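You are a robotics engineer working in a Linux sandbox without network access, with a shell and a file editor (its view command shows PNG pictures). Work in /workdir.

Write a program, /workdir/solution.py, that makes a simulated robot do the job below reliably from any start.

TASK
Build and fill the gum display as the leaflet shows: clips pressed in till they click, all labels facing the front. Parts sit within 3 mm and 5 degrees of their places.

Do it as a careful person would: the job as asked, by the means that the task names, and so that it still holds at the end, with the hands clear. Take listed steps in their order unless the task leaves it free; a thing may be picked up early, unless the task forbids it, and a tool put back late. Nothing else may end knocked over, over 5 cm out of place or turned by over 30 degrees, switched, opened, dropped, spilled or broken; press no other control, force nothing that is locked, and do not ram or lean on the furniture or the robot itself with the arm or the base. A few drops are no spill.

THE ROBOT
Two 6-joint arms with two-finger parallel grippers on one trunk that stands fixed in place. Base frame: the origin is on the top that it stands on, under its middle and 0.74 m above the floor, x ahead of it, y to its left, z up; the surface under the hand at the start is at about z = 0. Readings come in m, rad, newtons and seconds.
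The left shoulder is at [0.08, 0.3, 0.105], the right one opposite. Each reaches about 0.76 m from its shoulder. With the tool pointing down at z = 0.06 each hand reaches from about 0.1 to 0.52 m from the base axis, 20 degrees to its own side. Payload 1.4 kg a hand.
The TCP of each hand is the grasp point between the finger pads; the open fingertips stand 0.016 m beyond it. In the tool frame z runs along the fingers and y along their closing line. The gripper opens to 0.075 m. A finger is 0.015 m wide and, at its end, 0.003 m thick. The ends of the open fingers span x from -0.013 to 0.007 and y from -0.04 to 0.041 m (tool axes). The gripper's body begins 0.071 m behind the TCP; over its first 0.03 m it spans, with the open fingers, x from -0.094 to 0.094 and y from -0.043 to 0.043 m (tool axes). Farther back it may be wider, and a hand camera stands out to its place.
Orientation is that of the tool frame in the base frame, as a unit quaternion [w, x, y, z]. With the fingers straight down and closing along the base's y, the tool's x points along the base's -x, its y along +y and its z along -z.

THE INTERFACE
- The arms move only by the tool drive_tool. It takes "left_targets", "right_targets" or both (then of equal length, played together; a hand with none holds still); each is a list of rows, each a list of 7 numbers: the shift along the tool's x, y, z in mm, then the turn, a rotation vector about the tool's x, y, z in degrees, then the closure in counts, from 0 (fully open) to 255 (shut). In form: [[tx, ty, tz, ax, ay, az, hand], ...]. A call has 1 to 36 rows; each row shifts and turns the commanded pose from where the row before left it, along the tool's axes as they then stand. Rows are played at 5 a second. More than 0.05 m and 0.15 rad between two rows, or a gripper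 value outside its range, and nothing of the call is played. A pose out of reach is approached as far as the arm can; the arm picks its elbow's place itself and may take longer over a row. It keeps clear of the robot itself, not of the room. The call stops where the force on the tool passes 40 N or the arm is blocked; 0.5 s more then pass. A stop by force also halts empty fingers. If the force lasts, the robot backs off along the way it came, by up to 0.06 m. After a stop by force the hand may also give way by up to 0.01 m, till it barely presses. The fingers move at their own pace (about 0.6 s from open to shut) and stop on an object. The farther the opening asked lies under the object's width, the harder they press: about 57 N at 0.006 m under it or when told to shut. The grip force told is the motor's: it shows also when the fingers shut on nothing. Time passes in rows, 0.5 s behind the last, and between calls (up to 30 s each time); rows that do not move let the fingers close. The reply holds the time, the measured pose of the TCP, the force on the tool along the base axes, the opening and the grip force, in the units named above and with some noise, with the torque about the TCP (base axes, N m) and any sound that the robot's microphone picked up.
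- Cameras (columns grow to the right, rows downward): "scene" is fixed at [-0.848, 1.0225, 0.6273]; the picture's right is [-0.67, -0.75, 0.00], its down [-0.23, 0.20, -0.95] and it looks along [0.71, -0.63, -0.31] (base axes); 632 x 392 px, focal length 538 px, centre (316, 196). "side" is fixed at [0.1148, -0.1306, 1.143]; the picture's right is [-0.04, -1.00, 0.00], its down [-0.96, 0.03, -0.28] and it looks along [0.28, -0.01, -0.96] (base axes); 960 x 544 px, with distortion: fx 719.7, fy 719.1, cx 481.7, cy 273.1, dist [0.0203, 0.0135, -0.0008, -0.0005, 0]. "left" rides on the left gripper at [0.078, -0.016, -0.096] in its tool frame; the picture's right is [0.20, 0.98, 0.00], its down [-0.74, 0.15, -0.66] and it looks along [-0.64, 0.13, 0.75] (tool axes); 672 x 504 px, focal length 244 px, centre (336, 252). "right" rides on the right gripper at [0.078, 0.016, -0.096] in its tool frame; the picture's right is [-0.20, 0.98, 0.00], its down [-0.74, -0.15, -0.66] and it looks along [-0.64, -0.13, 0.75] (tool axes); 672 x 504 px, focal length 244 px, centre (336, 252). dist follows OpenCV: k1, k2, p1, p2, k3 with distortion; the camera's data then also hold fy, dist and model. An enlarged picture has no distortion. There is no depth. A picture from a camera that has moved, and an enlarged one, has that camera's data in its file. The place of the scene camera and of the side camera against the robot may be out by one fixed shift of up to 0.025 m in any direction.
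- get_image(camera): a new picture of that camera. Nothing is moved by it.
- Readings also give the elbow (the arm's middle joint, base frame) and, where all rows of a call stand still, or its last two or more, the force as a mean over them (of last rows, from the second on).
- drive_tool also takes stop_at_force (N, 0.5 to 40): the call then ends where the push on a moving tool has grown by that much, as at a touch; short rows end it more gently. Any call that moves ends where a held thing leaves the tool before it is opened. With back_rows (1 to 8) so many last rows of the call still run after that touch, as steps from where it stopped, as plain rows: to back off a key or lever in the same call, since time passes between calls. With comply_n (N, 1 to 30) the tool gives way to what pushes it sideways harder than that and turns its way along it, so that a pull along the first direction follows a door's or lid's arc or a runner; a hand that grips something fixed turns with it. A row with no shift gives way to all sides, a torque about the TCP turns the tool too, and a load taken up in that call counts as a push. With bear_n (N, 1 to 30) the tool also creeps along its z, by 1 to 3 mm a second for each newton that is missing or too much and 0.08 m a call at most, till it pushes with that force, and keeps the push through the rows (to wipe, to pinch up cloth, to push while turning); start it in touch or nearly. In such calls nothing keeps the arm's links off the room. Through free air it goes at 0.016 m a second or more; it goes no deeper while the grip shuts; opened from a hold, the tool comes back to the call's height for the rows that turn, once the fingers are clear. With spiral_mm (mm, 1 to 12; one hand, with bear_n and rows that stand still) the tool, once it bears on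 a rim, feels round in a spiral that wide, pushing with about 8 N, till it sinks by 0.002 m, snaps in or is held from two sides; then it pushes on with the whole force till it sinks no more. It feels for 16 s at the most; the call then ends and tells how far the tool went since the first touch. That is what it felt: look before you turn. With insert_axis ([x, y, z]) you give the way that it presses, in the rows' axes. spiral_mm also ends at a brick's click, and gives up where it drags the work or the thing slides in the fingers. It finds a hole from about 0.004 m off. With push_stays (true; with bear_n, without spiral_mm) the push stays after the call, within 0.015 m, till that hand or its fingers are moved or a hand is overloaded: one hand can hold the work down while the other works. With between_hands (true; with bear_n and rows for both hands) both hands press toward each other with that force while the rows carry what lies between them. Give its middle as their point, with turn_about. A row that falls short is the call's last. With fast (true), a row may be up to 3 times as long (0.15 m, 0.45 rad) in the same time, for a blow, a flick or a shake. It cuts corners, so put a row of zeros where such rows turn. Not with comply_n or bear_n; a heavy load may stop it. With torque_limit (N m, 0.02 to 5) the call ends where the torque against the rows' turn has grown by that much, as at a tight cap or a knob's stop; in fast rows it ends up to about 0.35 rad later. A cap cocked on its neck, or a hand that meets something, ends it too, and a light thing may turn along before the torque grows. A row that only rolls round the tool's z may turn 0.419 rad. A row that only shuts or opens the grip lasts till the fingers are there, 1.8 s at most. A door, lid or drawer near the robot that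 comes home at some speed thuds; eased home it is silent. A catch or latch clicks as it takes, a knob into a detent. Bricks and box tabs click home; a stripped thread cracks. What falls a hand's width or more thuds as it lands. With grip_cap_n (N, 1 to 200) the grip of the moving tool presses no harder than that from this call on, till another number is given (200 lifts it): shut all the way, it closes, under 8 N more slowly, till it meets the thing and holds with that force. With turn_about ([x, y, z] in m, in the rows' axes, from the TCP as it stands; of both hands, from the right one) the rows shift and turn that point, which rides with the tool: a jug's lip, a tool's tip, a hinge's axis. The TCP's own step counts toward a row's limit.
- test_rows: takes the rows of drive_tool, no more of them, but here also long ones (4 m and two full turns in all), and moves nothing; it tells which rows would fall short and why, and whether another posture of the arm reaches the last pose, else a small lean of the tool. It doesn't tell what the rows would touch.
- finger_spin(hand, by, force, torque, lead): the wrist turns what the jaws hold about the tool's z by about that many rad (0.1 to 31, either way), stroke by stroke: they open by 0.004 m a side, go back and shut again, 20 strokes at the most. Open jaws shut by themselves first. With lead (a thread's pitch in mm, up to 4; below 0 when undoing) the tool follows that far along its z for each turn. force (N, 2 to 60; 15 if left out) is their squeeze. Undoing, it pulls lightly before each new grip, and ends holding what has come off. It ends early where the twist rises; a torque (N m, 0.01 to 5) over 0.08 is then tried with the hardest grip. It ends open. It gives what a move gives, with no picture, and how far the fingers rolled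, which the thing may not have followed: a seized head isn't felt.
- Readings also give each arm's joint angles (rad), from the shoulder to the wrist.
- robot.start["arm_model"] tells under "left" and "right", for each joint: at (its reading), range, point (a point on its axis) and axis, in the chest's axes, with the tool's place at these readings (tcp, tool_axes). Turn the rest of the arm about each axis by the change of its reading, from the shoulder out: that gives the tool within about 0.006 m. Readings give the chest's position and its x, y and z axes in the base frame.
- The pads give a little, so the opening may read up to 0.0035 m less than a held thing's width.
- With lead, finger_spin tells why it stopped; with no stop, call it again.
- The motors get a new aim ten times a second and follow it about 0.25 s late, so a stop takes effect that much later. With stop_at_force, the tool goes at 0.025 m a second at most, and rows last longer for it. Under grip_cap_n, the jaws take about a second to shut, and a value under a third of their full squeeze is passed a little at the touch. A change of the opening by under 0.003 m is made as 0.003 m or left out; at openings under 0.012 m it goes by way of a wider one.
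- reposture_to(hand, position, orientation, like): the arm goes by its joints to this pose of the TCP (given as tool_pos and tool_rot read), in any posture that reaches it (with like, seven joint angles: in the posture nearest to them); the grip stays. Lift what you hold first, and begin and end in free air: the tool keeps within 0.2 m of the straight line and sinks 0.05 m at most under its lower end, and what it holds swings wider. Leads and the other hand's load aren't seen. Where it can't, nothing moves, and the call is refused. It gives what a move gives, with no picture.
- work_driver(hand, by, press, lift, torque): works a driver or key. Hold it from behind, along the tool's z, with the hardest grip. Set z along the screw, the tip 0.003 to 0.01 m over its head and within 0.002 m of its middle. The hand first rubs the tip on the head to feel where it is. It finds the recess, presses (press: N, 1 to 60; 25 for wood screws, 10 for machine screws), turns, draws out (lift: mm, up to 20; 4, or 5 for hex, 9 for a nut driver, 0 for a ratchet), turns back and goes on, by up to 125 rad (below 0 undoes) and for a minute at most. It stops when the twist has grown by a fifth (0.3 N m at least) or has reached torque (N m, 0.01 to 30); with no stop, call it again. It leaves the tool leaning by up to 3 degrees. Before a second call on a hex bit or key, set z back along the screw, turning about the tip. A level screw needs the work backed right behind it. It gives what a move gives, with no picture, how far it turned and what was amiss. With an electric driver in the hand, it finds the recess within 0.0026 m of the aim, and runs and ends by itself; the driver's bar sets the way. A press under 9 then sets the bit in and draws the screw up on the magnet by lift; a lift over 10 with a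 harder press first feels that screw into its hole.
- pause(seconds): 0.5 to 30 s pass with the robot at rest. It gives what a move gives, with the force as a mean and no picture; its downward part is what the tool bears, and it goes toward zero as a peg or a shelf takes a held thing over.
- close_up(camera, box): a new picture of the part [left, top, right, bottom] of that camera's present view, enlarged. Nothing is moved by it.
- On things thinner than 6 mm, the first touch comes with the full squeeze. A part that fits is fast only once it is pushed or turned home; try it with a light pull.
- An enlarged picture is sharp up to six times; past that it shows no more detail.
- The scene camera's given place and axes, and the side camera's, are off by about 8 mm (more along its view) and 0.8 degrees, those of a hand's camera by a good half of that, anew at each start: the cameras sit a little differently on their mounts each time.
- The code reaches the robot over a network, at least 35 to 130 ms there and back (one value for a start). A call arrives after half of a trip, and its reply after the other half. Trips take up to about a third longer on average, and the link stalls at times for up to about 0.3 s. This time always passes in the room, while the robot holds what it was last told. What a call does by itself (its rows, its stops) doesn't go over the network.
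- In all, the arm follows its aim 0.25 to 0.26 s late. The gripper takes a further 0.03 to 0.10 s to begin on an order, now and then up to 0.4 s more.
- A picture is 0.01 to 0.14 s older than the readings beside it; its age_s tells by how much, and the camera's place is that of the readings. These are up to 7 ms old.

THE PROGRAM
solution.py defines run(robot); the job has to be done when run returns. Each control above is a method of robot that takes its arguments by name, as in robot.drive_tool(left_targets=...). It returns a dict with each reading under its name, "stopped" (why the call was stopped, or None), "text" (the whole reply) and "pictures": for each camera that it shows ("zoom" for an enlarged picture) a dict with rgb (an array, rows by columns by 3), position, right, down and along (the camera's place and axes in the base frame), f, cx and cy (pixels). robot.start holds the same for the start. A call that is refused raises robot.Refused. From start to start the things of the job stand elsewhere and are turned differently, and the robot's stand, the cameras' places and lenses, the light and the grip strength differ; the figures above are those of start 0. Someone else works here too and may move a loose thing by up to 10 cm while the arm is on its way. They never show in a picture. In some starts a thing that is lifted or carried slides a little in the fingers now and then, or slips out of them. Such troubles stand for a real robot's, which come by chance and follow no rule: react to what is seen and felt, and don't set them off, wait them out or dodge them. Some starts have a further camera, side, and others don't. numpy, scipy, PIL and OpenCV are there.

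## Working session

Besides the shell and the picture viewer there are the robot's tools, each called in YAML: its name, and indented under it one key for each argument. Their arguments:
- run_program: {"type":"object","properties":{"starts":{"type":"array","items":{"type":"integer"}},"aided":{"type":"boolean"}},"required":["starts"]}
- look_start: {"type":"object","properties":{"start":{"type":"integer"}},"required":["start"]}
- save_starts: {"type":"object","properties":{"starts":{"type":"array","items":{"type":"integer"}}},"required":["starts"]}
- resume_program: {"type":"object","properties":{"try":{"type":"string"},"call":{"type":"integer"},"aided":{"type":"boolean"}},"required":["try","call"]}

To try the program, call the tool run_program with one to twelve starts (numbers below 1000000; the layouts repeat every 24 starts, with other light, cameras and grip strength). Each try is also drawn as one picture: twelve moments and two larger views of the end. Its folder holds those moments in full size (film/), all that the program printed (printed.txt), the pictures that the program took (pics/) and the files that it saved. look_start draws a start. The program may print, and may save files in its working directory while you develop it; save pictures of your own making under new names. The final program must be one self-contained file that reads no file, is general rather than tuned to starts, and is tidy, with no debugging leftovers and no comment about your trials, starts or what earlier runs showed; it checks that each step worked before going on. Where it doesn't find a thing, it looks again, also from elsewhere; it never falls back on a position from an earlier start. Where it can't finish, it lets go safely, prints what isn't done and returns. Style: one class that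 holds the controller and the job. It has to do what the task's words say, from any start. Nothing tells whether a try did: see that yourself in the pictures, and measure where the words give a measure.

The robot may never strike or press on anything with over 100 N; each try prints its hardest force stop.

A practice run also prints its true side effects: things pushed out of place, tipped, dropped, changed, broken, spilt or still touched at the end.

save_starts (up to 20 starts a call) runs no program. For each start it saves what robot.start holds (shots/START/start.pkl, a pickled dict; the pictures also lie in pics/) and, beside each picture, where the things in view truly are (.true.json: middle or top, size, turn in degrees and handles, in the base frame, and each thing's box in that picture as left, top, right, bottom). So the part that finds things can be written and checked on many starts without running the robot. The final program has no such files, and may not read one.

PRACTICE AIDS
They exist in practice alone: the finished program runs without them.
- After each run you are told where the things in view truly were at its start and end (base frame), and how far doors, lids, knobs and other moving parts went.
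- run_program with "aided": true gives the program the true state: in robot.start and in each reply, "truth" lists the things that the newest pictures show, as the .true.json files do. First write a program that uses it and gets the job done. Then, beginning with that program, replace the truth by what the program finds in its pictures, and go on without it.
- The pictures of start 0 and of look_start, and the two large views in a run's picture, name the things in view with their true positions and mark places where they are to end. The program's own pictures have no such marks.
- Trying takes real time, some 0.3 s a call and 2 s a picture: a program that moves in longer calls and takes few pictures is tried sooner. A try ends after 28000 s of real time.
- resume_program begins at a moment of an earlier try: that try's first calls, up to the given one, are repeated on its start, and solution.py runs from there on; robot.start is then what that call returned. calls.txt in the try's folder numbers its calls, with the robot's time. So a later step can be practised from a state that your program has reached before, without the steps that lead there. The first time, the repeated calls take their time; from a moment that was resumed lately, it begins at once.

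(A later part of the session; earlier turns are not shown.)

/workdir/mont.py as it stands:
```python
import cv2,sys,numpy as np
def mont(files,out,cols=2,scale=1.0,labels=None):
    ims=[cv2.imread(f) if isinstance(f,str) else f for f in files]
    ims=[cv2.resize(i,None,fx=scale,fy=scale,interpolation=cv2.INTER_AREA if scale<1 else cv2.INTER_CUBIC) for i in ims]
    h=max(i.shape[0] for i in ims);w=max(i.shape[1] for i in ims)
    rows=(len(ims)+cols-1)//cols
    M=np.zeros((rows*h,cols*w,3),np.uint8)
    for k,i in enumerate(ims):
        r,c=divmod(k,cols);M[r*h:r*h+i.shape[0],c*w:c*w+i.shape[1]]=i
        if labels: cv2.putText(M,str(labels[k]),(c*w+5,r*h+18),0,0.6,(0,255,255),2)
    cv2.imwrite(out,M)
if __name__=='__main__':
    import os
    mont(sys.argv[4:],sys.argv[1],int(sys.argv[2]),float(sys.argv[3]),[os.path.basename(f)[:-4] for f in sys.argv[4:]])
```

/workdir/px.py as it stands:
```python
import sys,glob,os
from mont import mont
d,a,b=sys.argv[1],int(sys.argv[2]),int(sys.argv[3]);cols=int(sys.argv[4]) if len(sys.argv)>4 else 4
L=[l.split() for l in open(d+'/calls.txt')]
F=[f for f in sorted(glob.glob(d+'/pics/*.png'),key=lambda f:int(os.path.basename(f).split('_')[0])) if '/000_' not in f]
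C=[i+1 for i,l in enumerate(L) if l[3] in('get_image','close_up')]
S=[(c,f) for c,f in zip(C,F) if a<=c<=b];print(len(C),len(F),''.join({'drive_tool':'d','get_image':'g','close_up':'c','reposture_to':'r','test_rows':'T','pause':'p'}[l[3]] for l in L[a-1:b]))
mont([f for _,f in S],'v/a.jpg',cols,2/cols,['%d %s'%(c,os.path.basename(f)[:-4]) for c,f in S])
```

View /workdir/v/a.jpg

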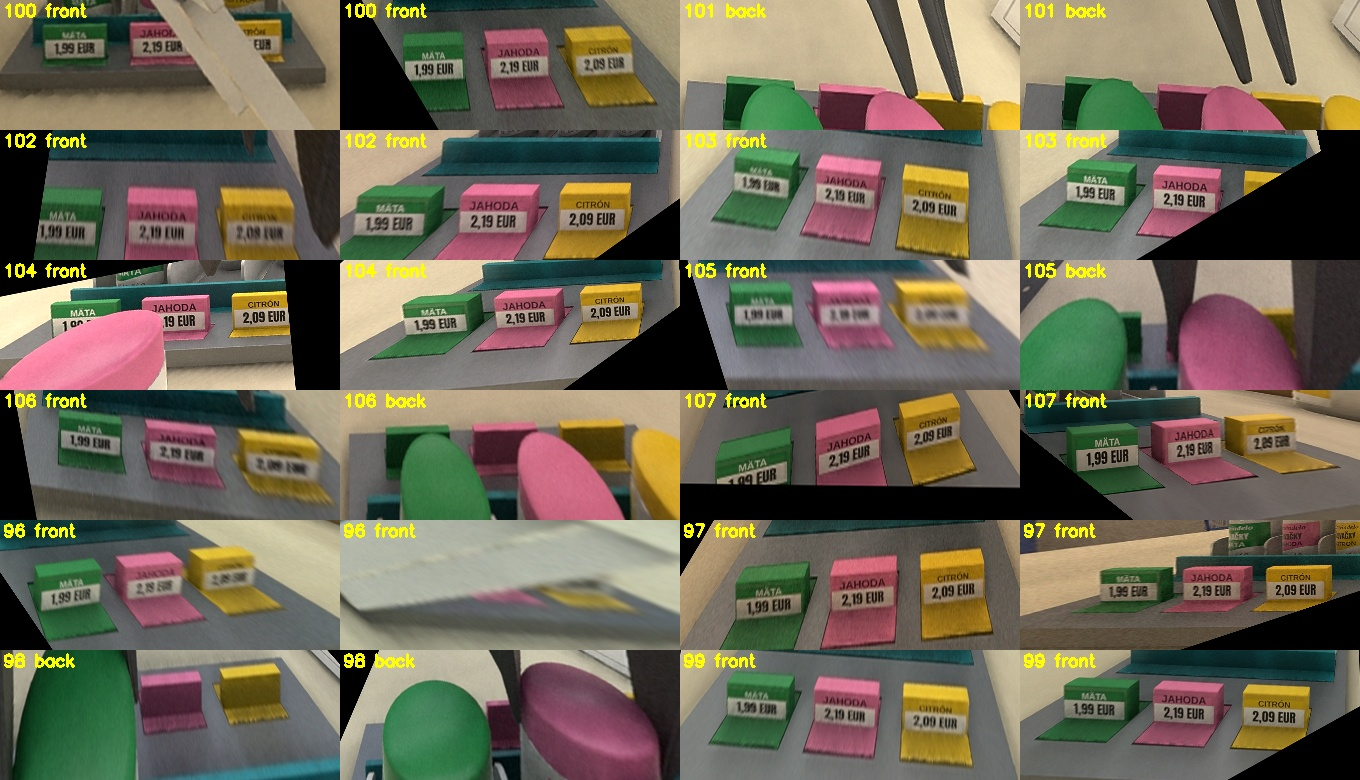

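View /workdir/runs/037_start97/film.png

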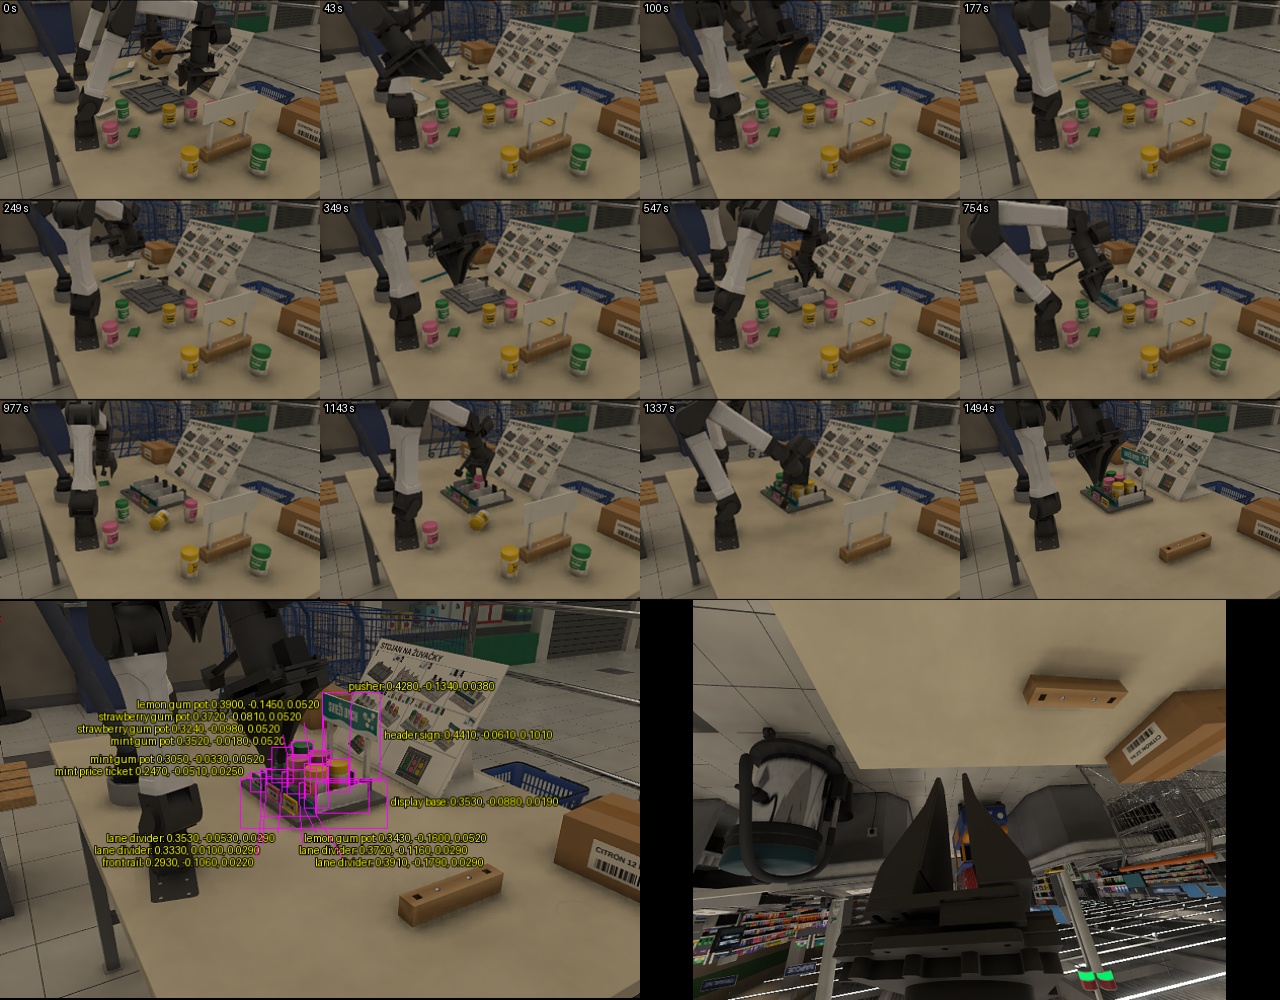

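```bash
cd /workdir && awk '$2>754 && $2<980 {print $1}' runs/037_start97/calls.txt | sed -n '1p;$p' | tr '\n' ' ' > /tmp/r; cat /tmp/r; python px.py runs/037_start97 $(cat /tmp/r) 8; cp v/a.jpg v/k97.jpg; ls runs/037_start97/film; python - <<'E'
import cv2,glob,numpy as np
D=sorted(glob.glob('runs/03[67]_*'),key=lambda d:int(d.split('start')[1]))
for k in range(4):
    rows=[]
    for d in D[6*k:6*k+6]:
        im=cv2.imread(d+'/film.png');T=[im[r*200:r*200+200,c*320:c*320+320] for r in range(3) for c in range(4)]
        row=np.uint8((np.hstack([T[i] for i in (0,6,7,8,9,10)])*1.3).clip(0,255));cv2.putText(row,d.split('start')[1],(60,25),0,.8,(0,255,255),2);rows.append(row)
    cv2.imwrite('v/k%d.jpg'%k,np.vstack(rows),[1,92])
E
```

```text
510 688 396 396 dTdcddddddddddrdgdgcdTdcdddrddddrdgdgcdTdcddddcdddddddgcdTdcddddddddcdcdcdcdddddddrcdccdccdddddccddccccddddccccdddddddrdgcdTdcddddddddcdcdcdcdddddddrcdccdccdddccdddddddrdgcdTdcddd
00_0s.png
01_43s.png
02_100s.png
03_177s.png
04_249s.png
05_349s.png
06_547s.png
07_754s.png
08_977s.png
09_1143s.png
10_1337s.png
11_1494s.png
```

View /workdir/v/k97.jpg

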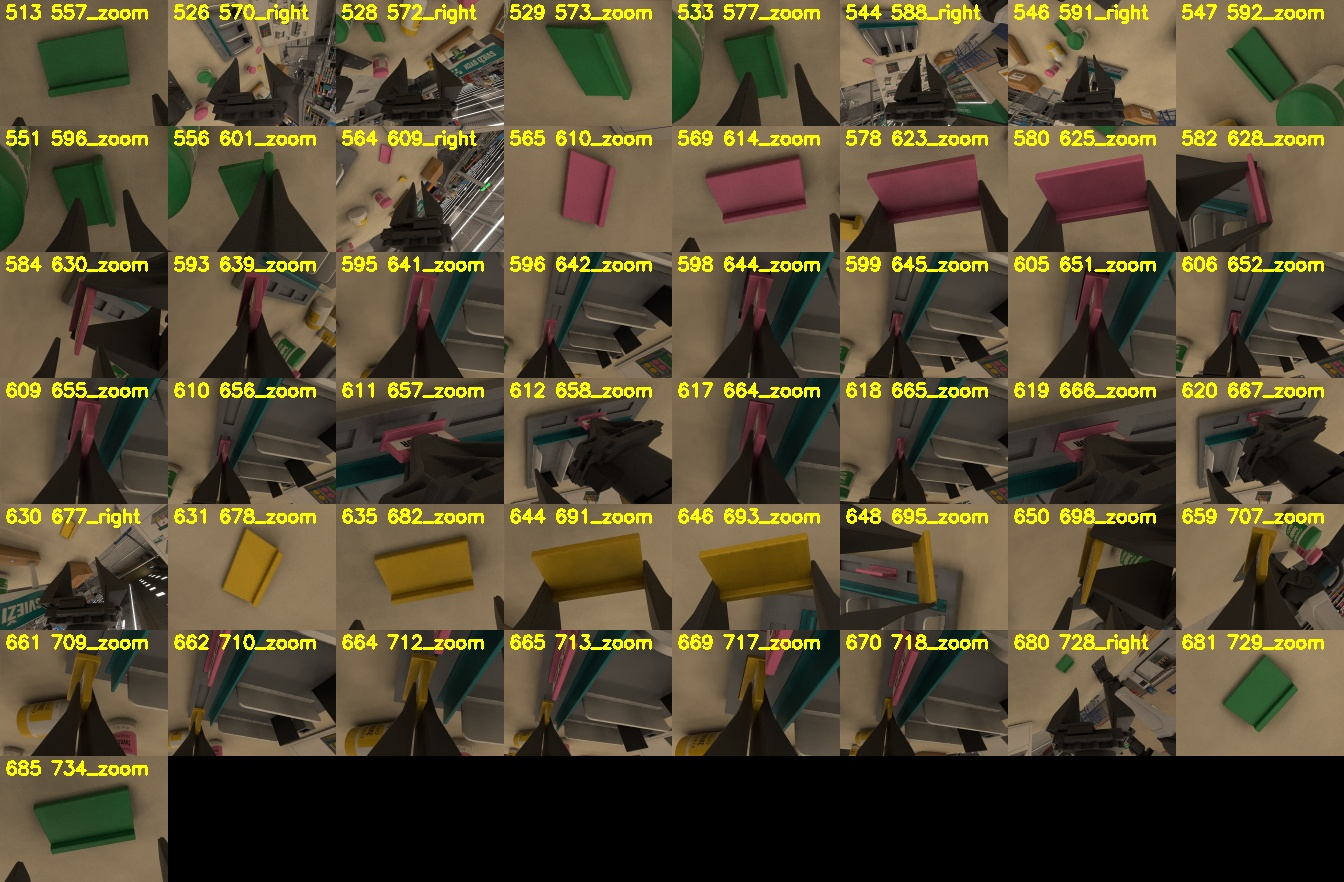

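View /workdir/v/k0.jpg

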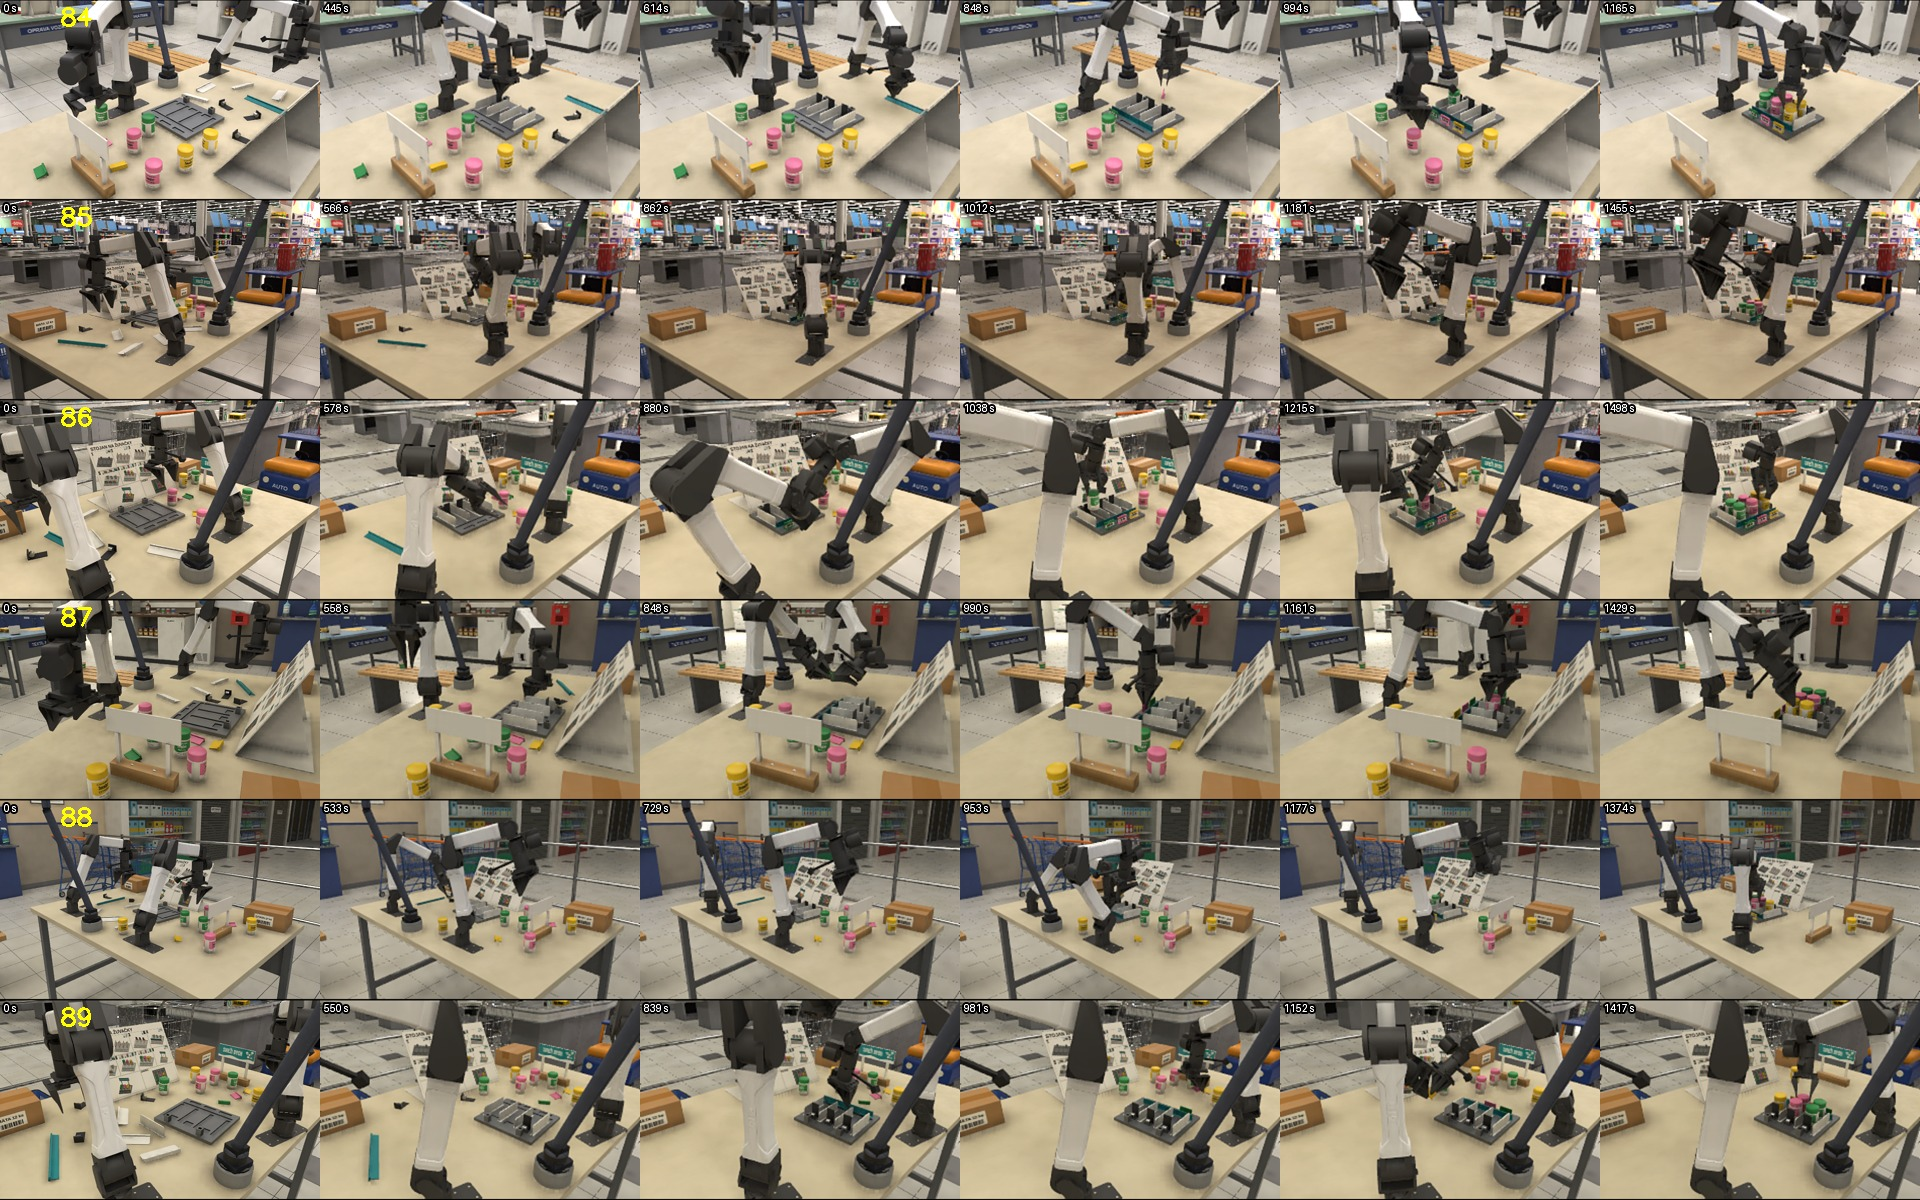

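View /workdir/v/k1.jpg

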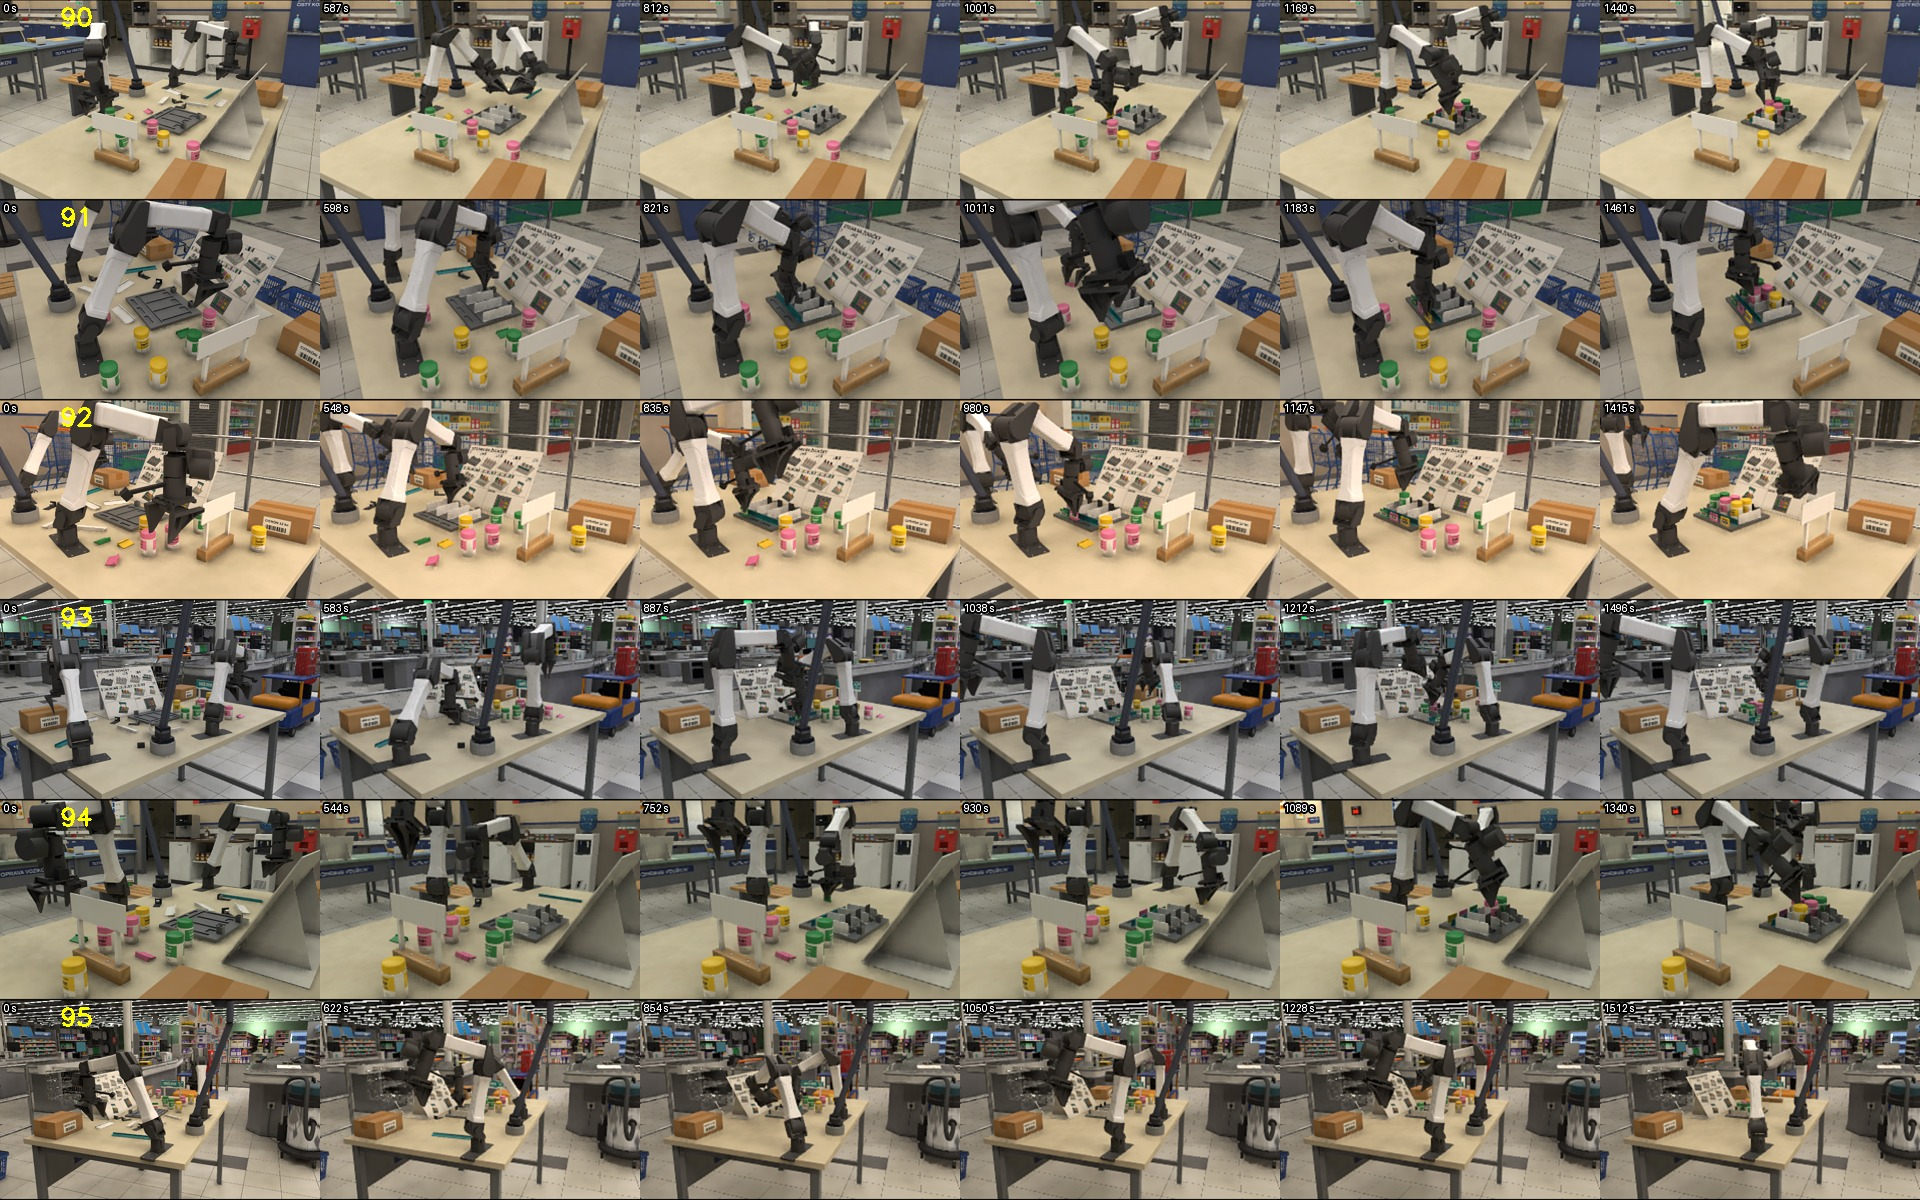

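View /workdir/v/k2.jpg

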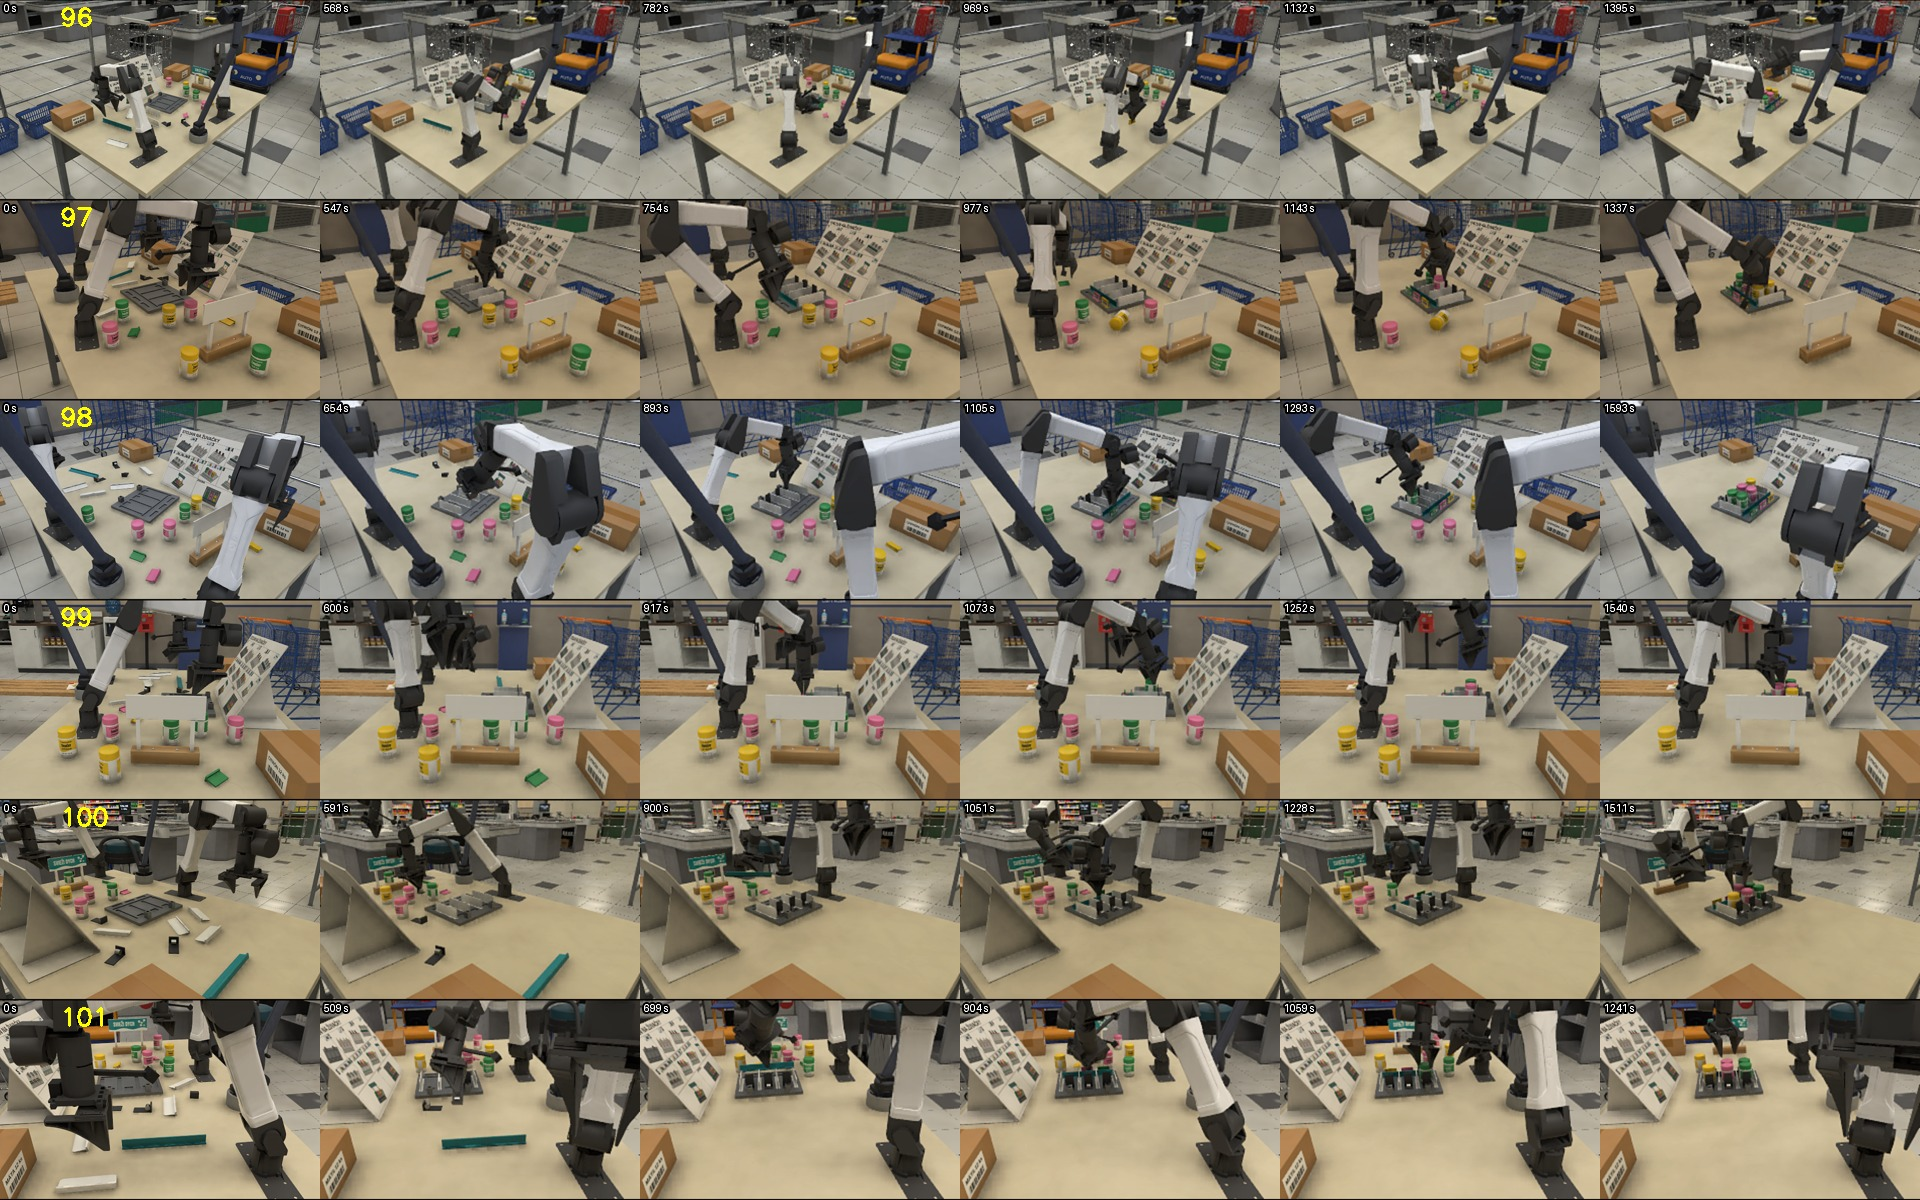

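View /workdir/v/k3.jpg

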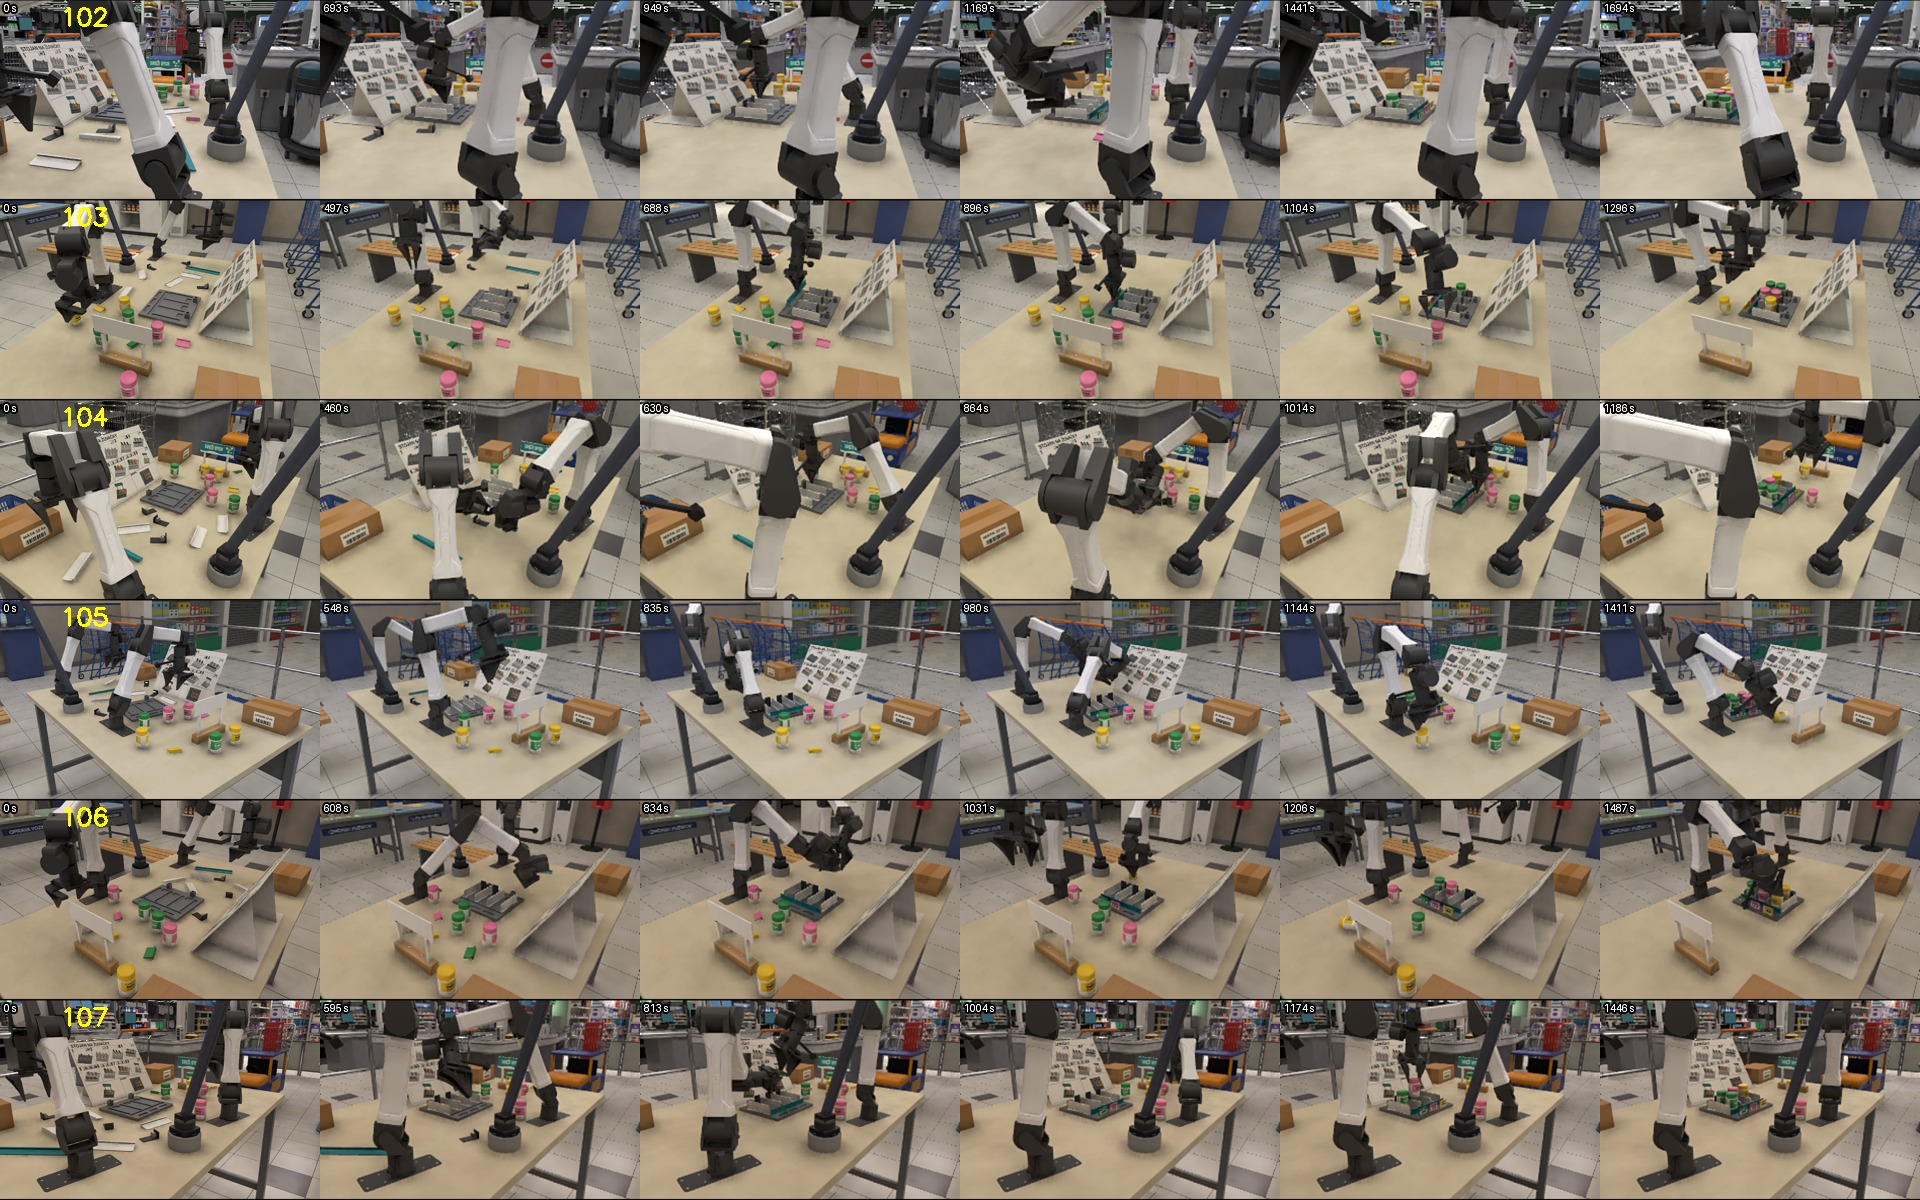

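```bash
cd /workdir && md5sum solution.py old/sol_036.py && wc -l solution.py && python3 -m py_compile solution.py && grep -n "^class \|^def \|^import \|^from " solution.py && grep -n -i "open(\|truth\|imwrite\|pickle\|debug\|np.save\|np.load" solution.py; ls
```

```text
d2766d32108fce0758a6a6db06e53efe  solution.py
d2766d32108fce0758a6a6db06e53efe  old/sol_036.py
2334 solution.py
3:from itertools import product
4:from types import SimpleNamespace as Record
6:import cv2
7:import numpy as np
8:from scipy.spatial import ConvexHull
9:from scipy.spatial.distance import cdist
10:from scipy.spatial.transform import Rotation
19:def rot(vector):
25:def rotvec(R):
29:def any_turns(rng, count):
33:def pose(R=np.eye(3), p=(0, 0, 0)):
40:def shift(p):
44:def turn(axis, angle, p=(0, 0, 0)):
56:def inv(T):
61:def apply(T, points):
68:def norm(v):
72:def unit(v):
76:def dot(a, b):
80:def stacked(records, name):
84:def gap(A, B, point=(0, 0, 0)):
90:def nudge(T, step, point=(0, 0, 0)):
96:def turned(covariance, axes):
100:def spread(shifts, turns, axes=np.eye(3)):
105:def carried(covariance, offset):
112:def blend(expected, seen, centre):
138:def arm_root(hand):
143:def links(root, q):
152:def forward(root, q):
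156:def inverse(root, T):
177:def slack(q):
182:def jacobian(root, q, point=(0, 0, 0)):
186:def lean_per_newton(root, q, point):
192:def weight_torques(q):
203:def nominal_mount(hand):
213:def block(xs, ys, zs):
217:def slab(length, width, low, high, x=0.0, y=0.0):
224:def foot(length, width, chamfer=1.2):
228:def lathe(profile, sides=36):
233:def edge_samples(a, b, normals, spans, outward, kind, step, lift=(0, 0, 0)):
245:def solid_edges(vertices, kind, step):
264:def print_edge(a, b, normal, outward, step=3):
270:def hole_edges(x, y, length, width, top, depth, floor=True):
284:def half_spaces(vertices):
288:def make_shape(tinted, plain=(), marks=(), step=3):
315:def base_shape():
325:def divider_shape():
332:def rail_shape():
336:def ticket_shape():
340:def pusher_shape():
345:def radial(angle):
350:def pot_shape():
364:def sign_shape():
372:def leaflet_shape():
381:def finger_solids(opening, count=4):
391:def fingers_shape(opening):
398:def gripper_solids(opening):
405:def rest_poses(shape):
422:def project(view, points):
427:def rays(view, pixels):
433:def on_level(view, pixels, height):
438:def in_picture(view, pixels, border=3):
442:def sample(image, pixels):
448:def blur(image, sigma):
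455:def paint(view, solids):
469:def behind(hull, eye, points, grow=-1e-4):
477:def tones(view):
484:def above(value, level, width):
488:def colour_map(view, colour):
514:def outline(shape, T, view, blockers):
547:def thinned(lines, count):
552:def line_jacobian(lines, T, centre):
562:def with_edges(view, colour):
577:def search(shape, guess, prior, view, blockers, rng):
610:def nearest_edges(lines, reach):
625:def refine(shape, start, guess, prior, view, blockers):
645:def weighed(fit, prior, centre):
651:def label_turn(T, view, colour, blockers):
665:def table_colour(views):
686:def exposed(table, rgb):
693:def level_grid(centre, counts, cell):
698:def from_above(view, colour, grid):
708:def spots(kind, views, centre, reach):
725:def silhouettes(kind, poses, eye, spot, cell, size):
739:def match(kind, views, spot):
761:def print_ahead(thing, view):
774:def likeliest(scores, poses, count):
783:def colour_share(thing, view, hiders):
795:def tumbled(kind, views, spot, rng):
820:def true_joints(errors, q):
830:def read_joints(errors, true):
838:def true_root(hand, errors):
843:def true_mount(arm, errors):
847:def calibrate(arms, sightings, base):
876:def sighting(view, fit, centre):
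887:def obstacle(T, corners):
900:def obstacles_of(things):
904:def clearance(points, radii, obstacles, balls=None, enough=0.03):
931:def chain(a, b, radius, count):
935:def finger_balls():
964:def tool_balls(opening, load=()):
970:def placed(T, balls):
974:def arm_balls(root, q, tool):
978:def arm_solids(arm, readings, opening, fittings=CAMERA_SOLIDS):
985:def room(space, q):
1001:def stride(a, b):
1005:def raised(space, q, height):
1018:def find_path(space, start, goal, rng, growth=0.15):
1058:def paced(path, step=0.045):
1069:def viewpoints(arm, target, distances, rng, count=3000):
1085:def pinches(close, inward, tips, tilts, width, cost, seats=False, depth=0.0):
1097:def fan(limit, step=15):
1101:def strip_grips(places, end):
1111:def ticket_grips():
1121:def pusher_grips():
1130:def pot_grips():
1140:def sign_grips():
1148:def fitting(grips, shape):
1160:def skewed(thing, rng, count=12000):
1175:def aligned(tool, grip, kind):
1183:def make_kind(name, shape, colour, grips=(), rests=None, twin=False, step=7.5):
1204:def make_kinds():
1225:def make_places(kinds):
1239:def centre_of(thing):
1243:def corners_of(thing):
1256:def reach_costs(arm, *tools):
1265:def make_stations(kind, arms, rng):
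1299:def crowding(free):
1303:def cheapest_chain(start, finish, holding, table, pairs):
1338:def high_posture(hand, yaw, lean, roll, stretch=0.0):
1343:class DisplayBuilder:
2333:def run(robot):
__pycache__
arms.pkl
ba.py
basefit.pkl
basefit.py
cal.pkl
cases_base.pkl
cases_divider.pkl
cases_pot.pkl
cases_pot2.pkl
cases_pusher.pkl
cases_rail.pkl
cases_sign.pkl
cases_ticket.pkl
ck.py
cl.py
data.py
dump.py
dv.py
ed.py
endck.py
endpic.py
ends.txt
found.pkl
fr.py
fuzz.py
grect.py
kb.pkl
kb.py
kb2.py
kb3.py
kin0.py
kinfit.py
lg.sh
map.py
mk.sh
mont.py
old
pb.py
pics
ps.py
ps2.py
ps3.py
ps4.py
ps5.py
ps6.py
px.py
rect.py
rp.py
runs
sg.py
shots
sim.py
sm.py
solution.py
src
start0
t1.py
t10.py
t11.py
t12.py
t13.py
t14.py
t15.py
t16.py
t2.py
t3.py
t4.py
t5.py
t6.py
t7.py
t8.py
t9.py
t_mount.py
tab.py
tl.py
tr.py
tune.py
v
worlds
```

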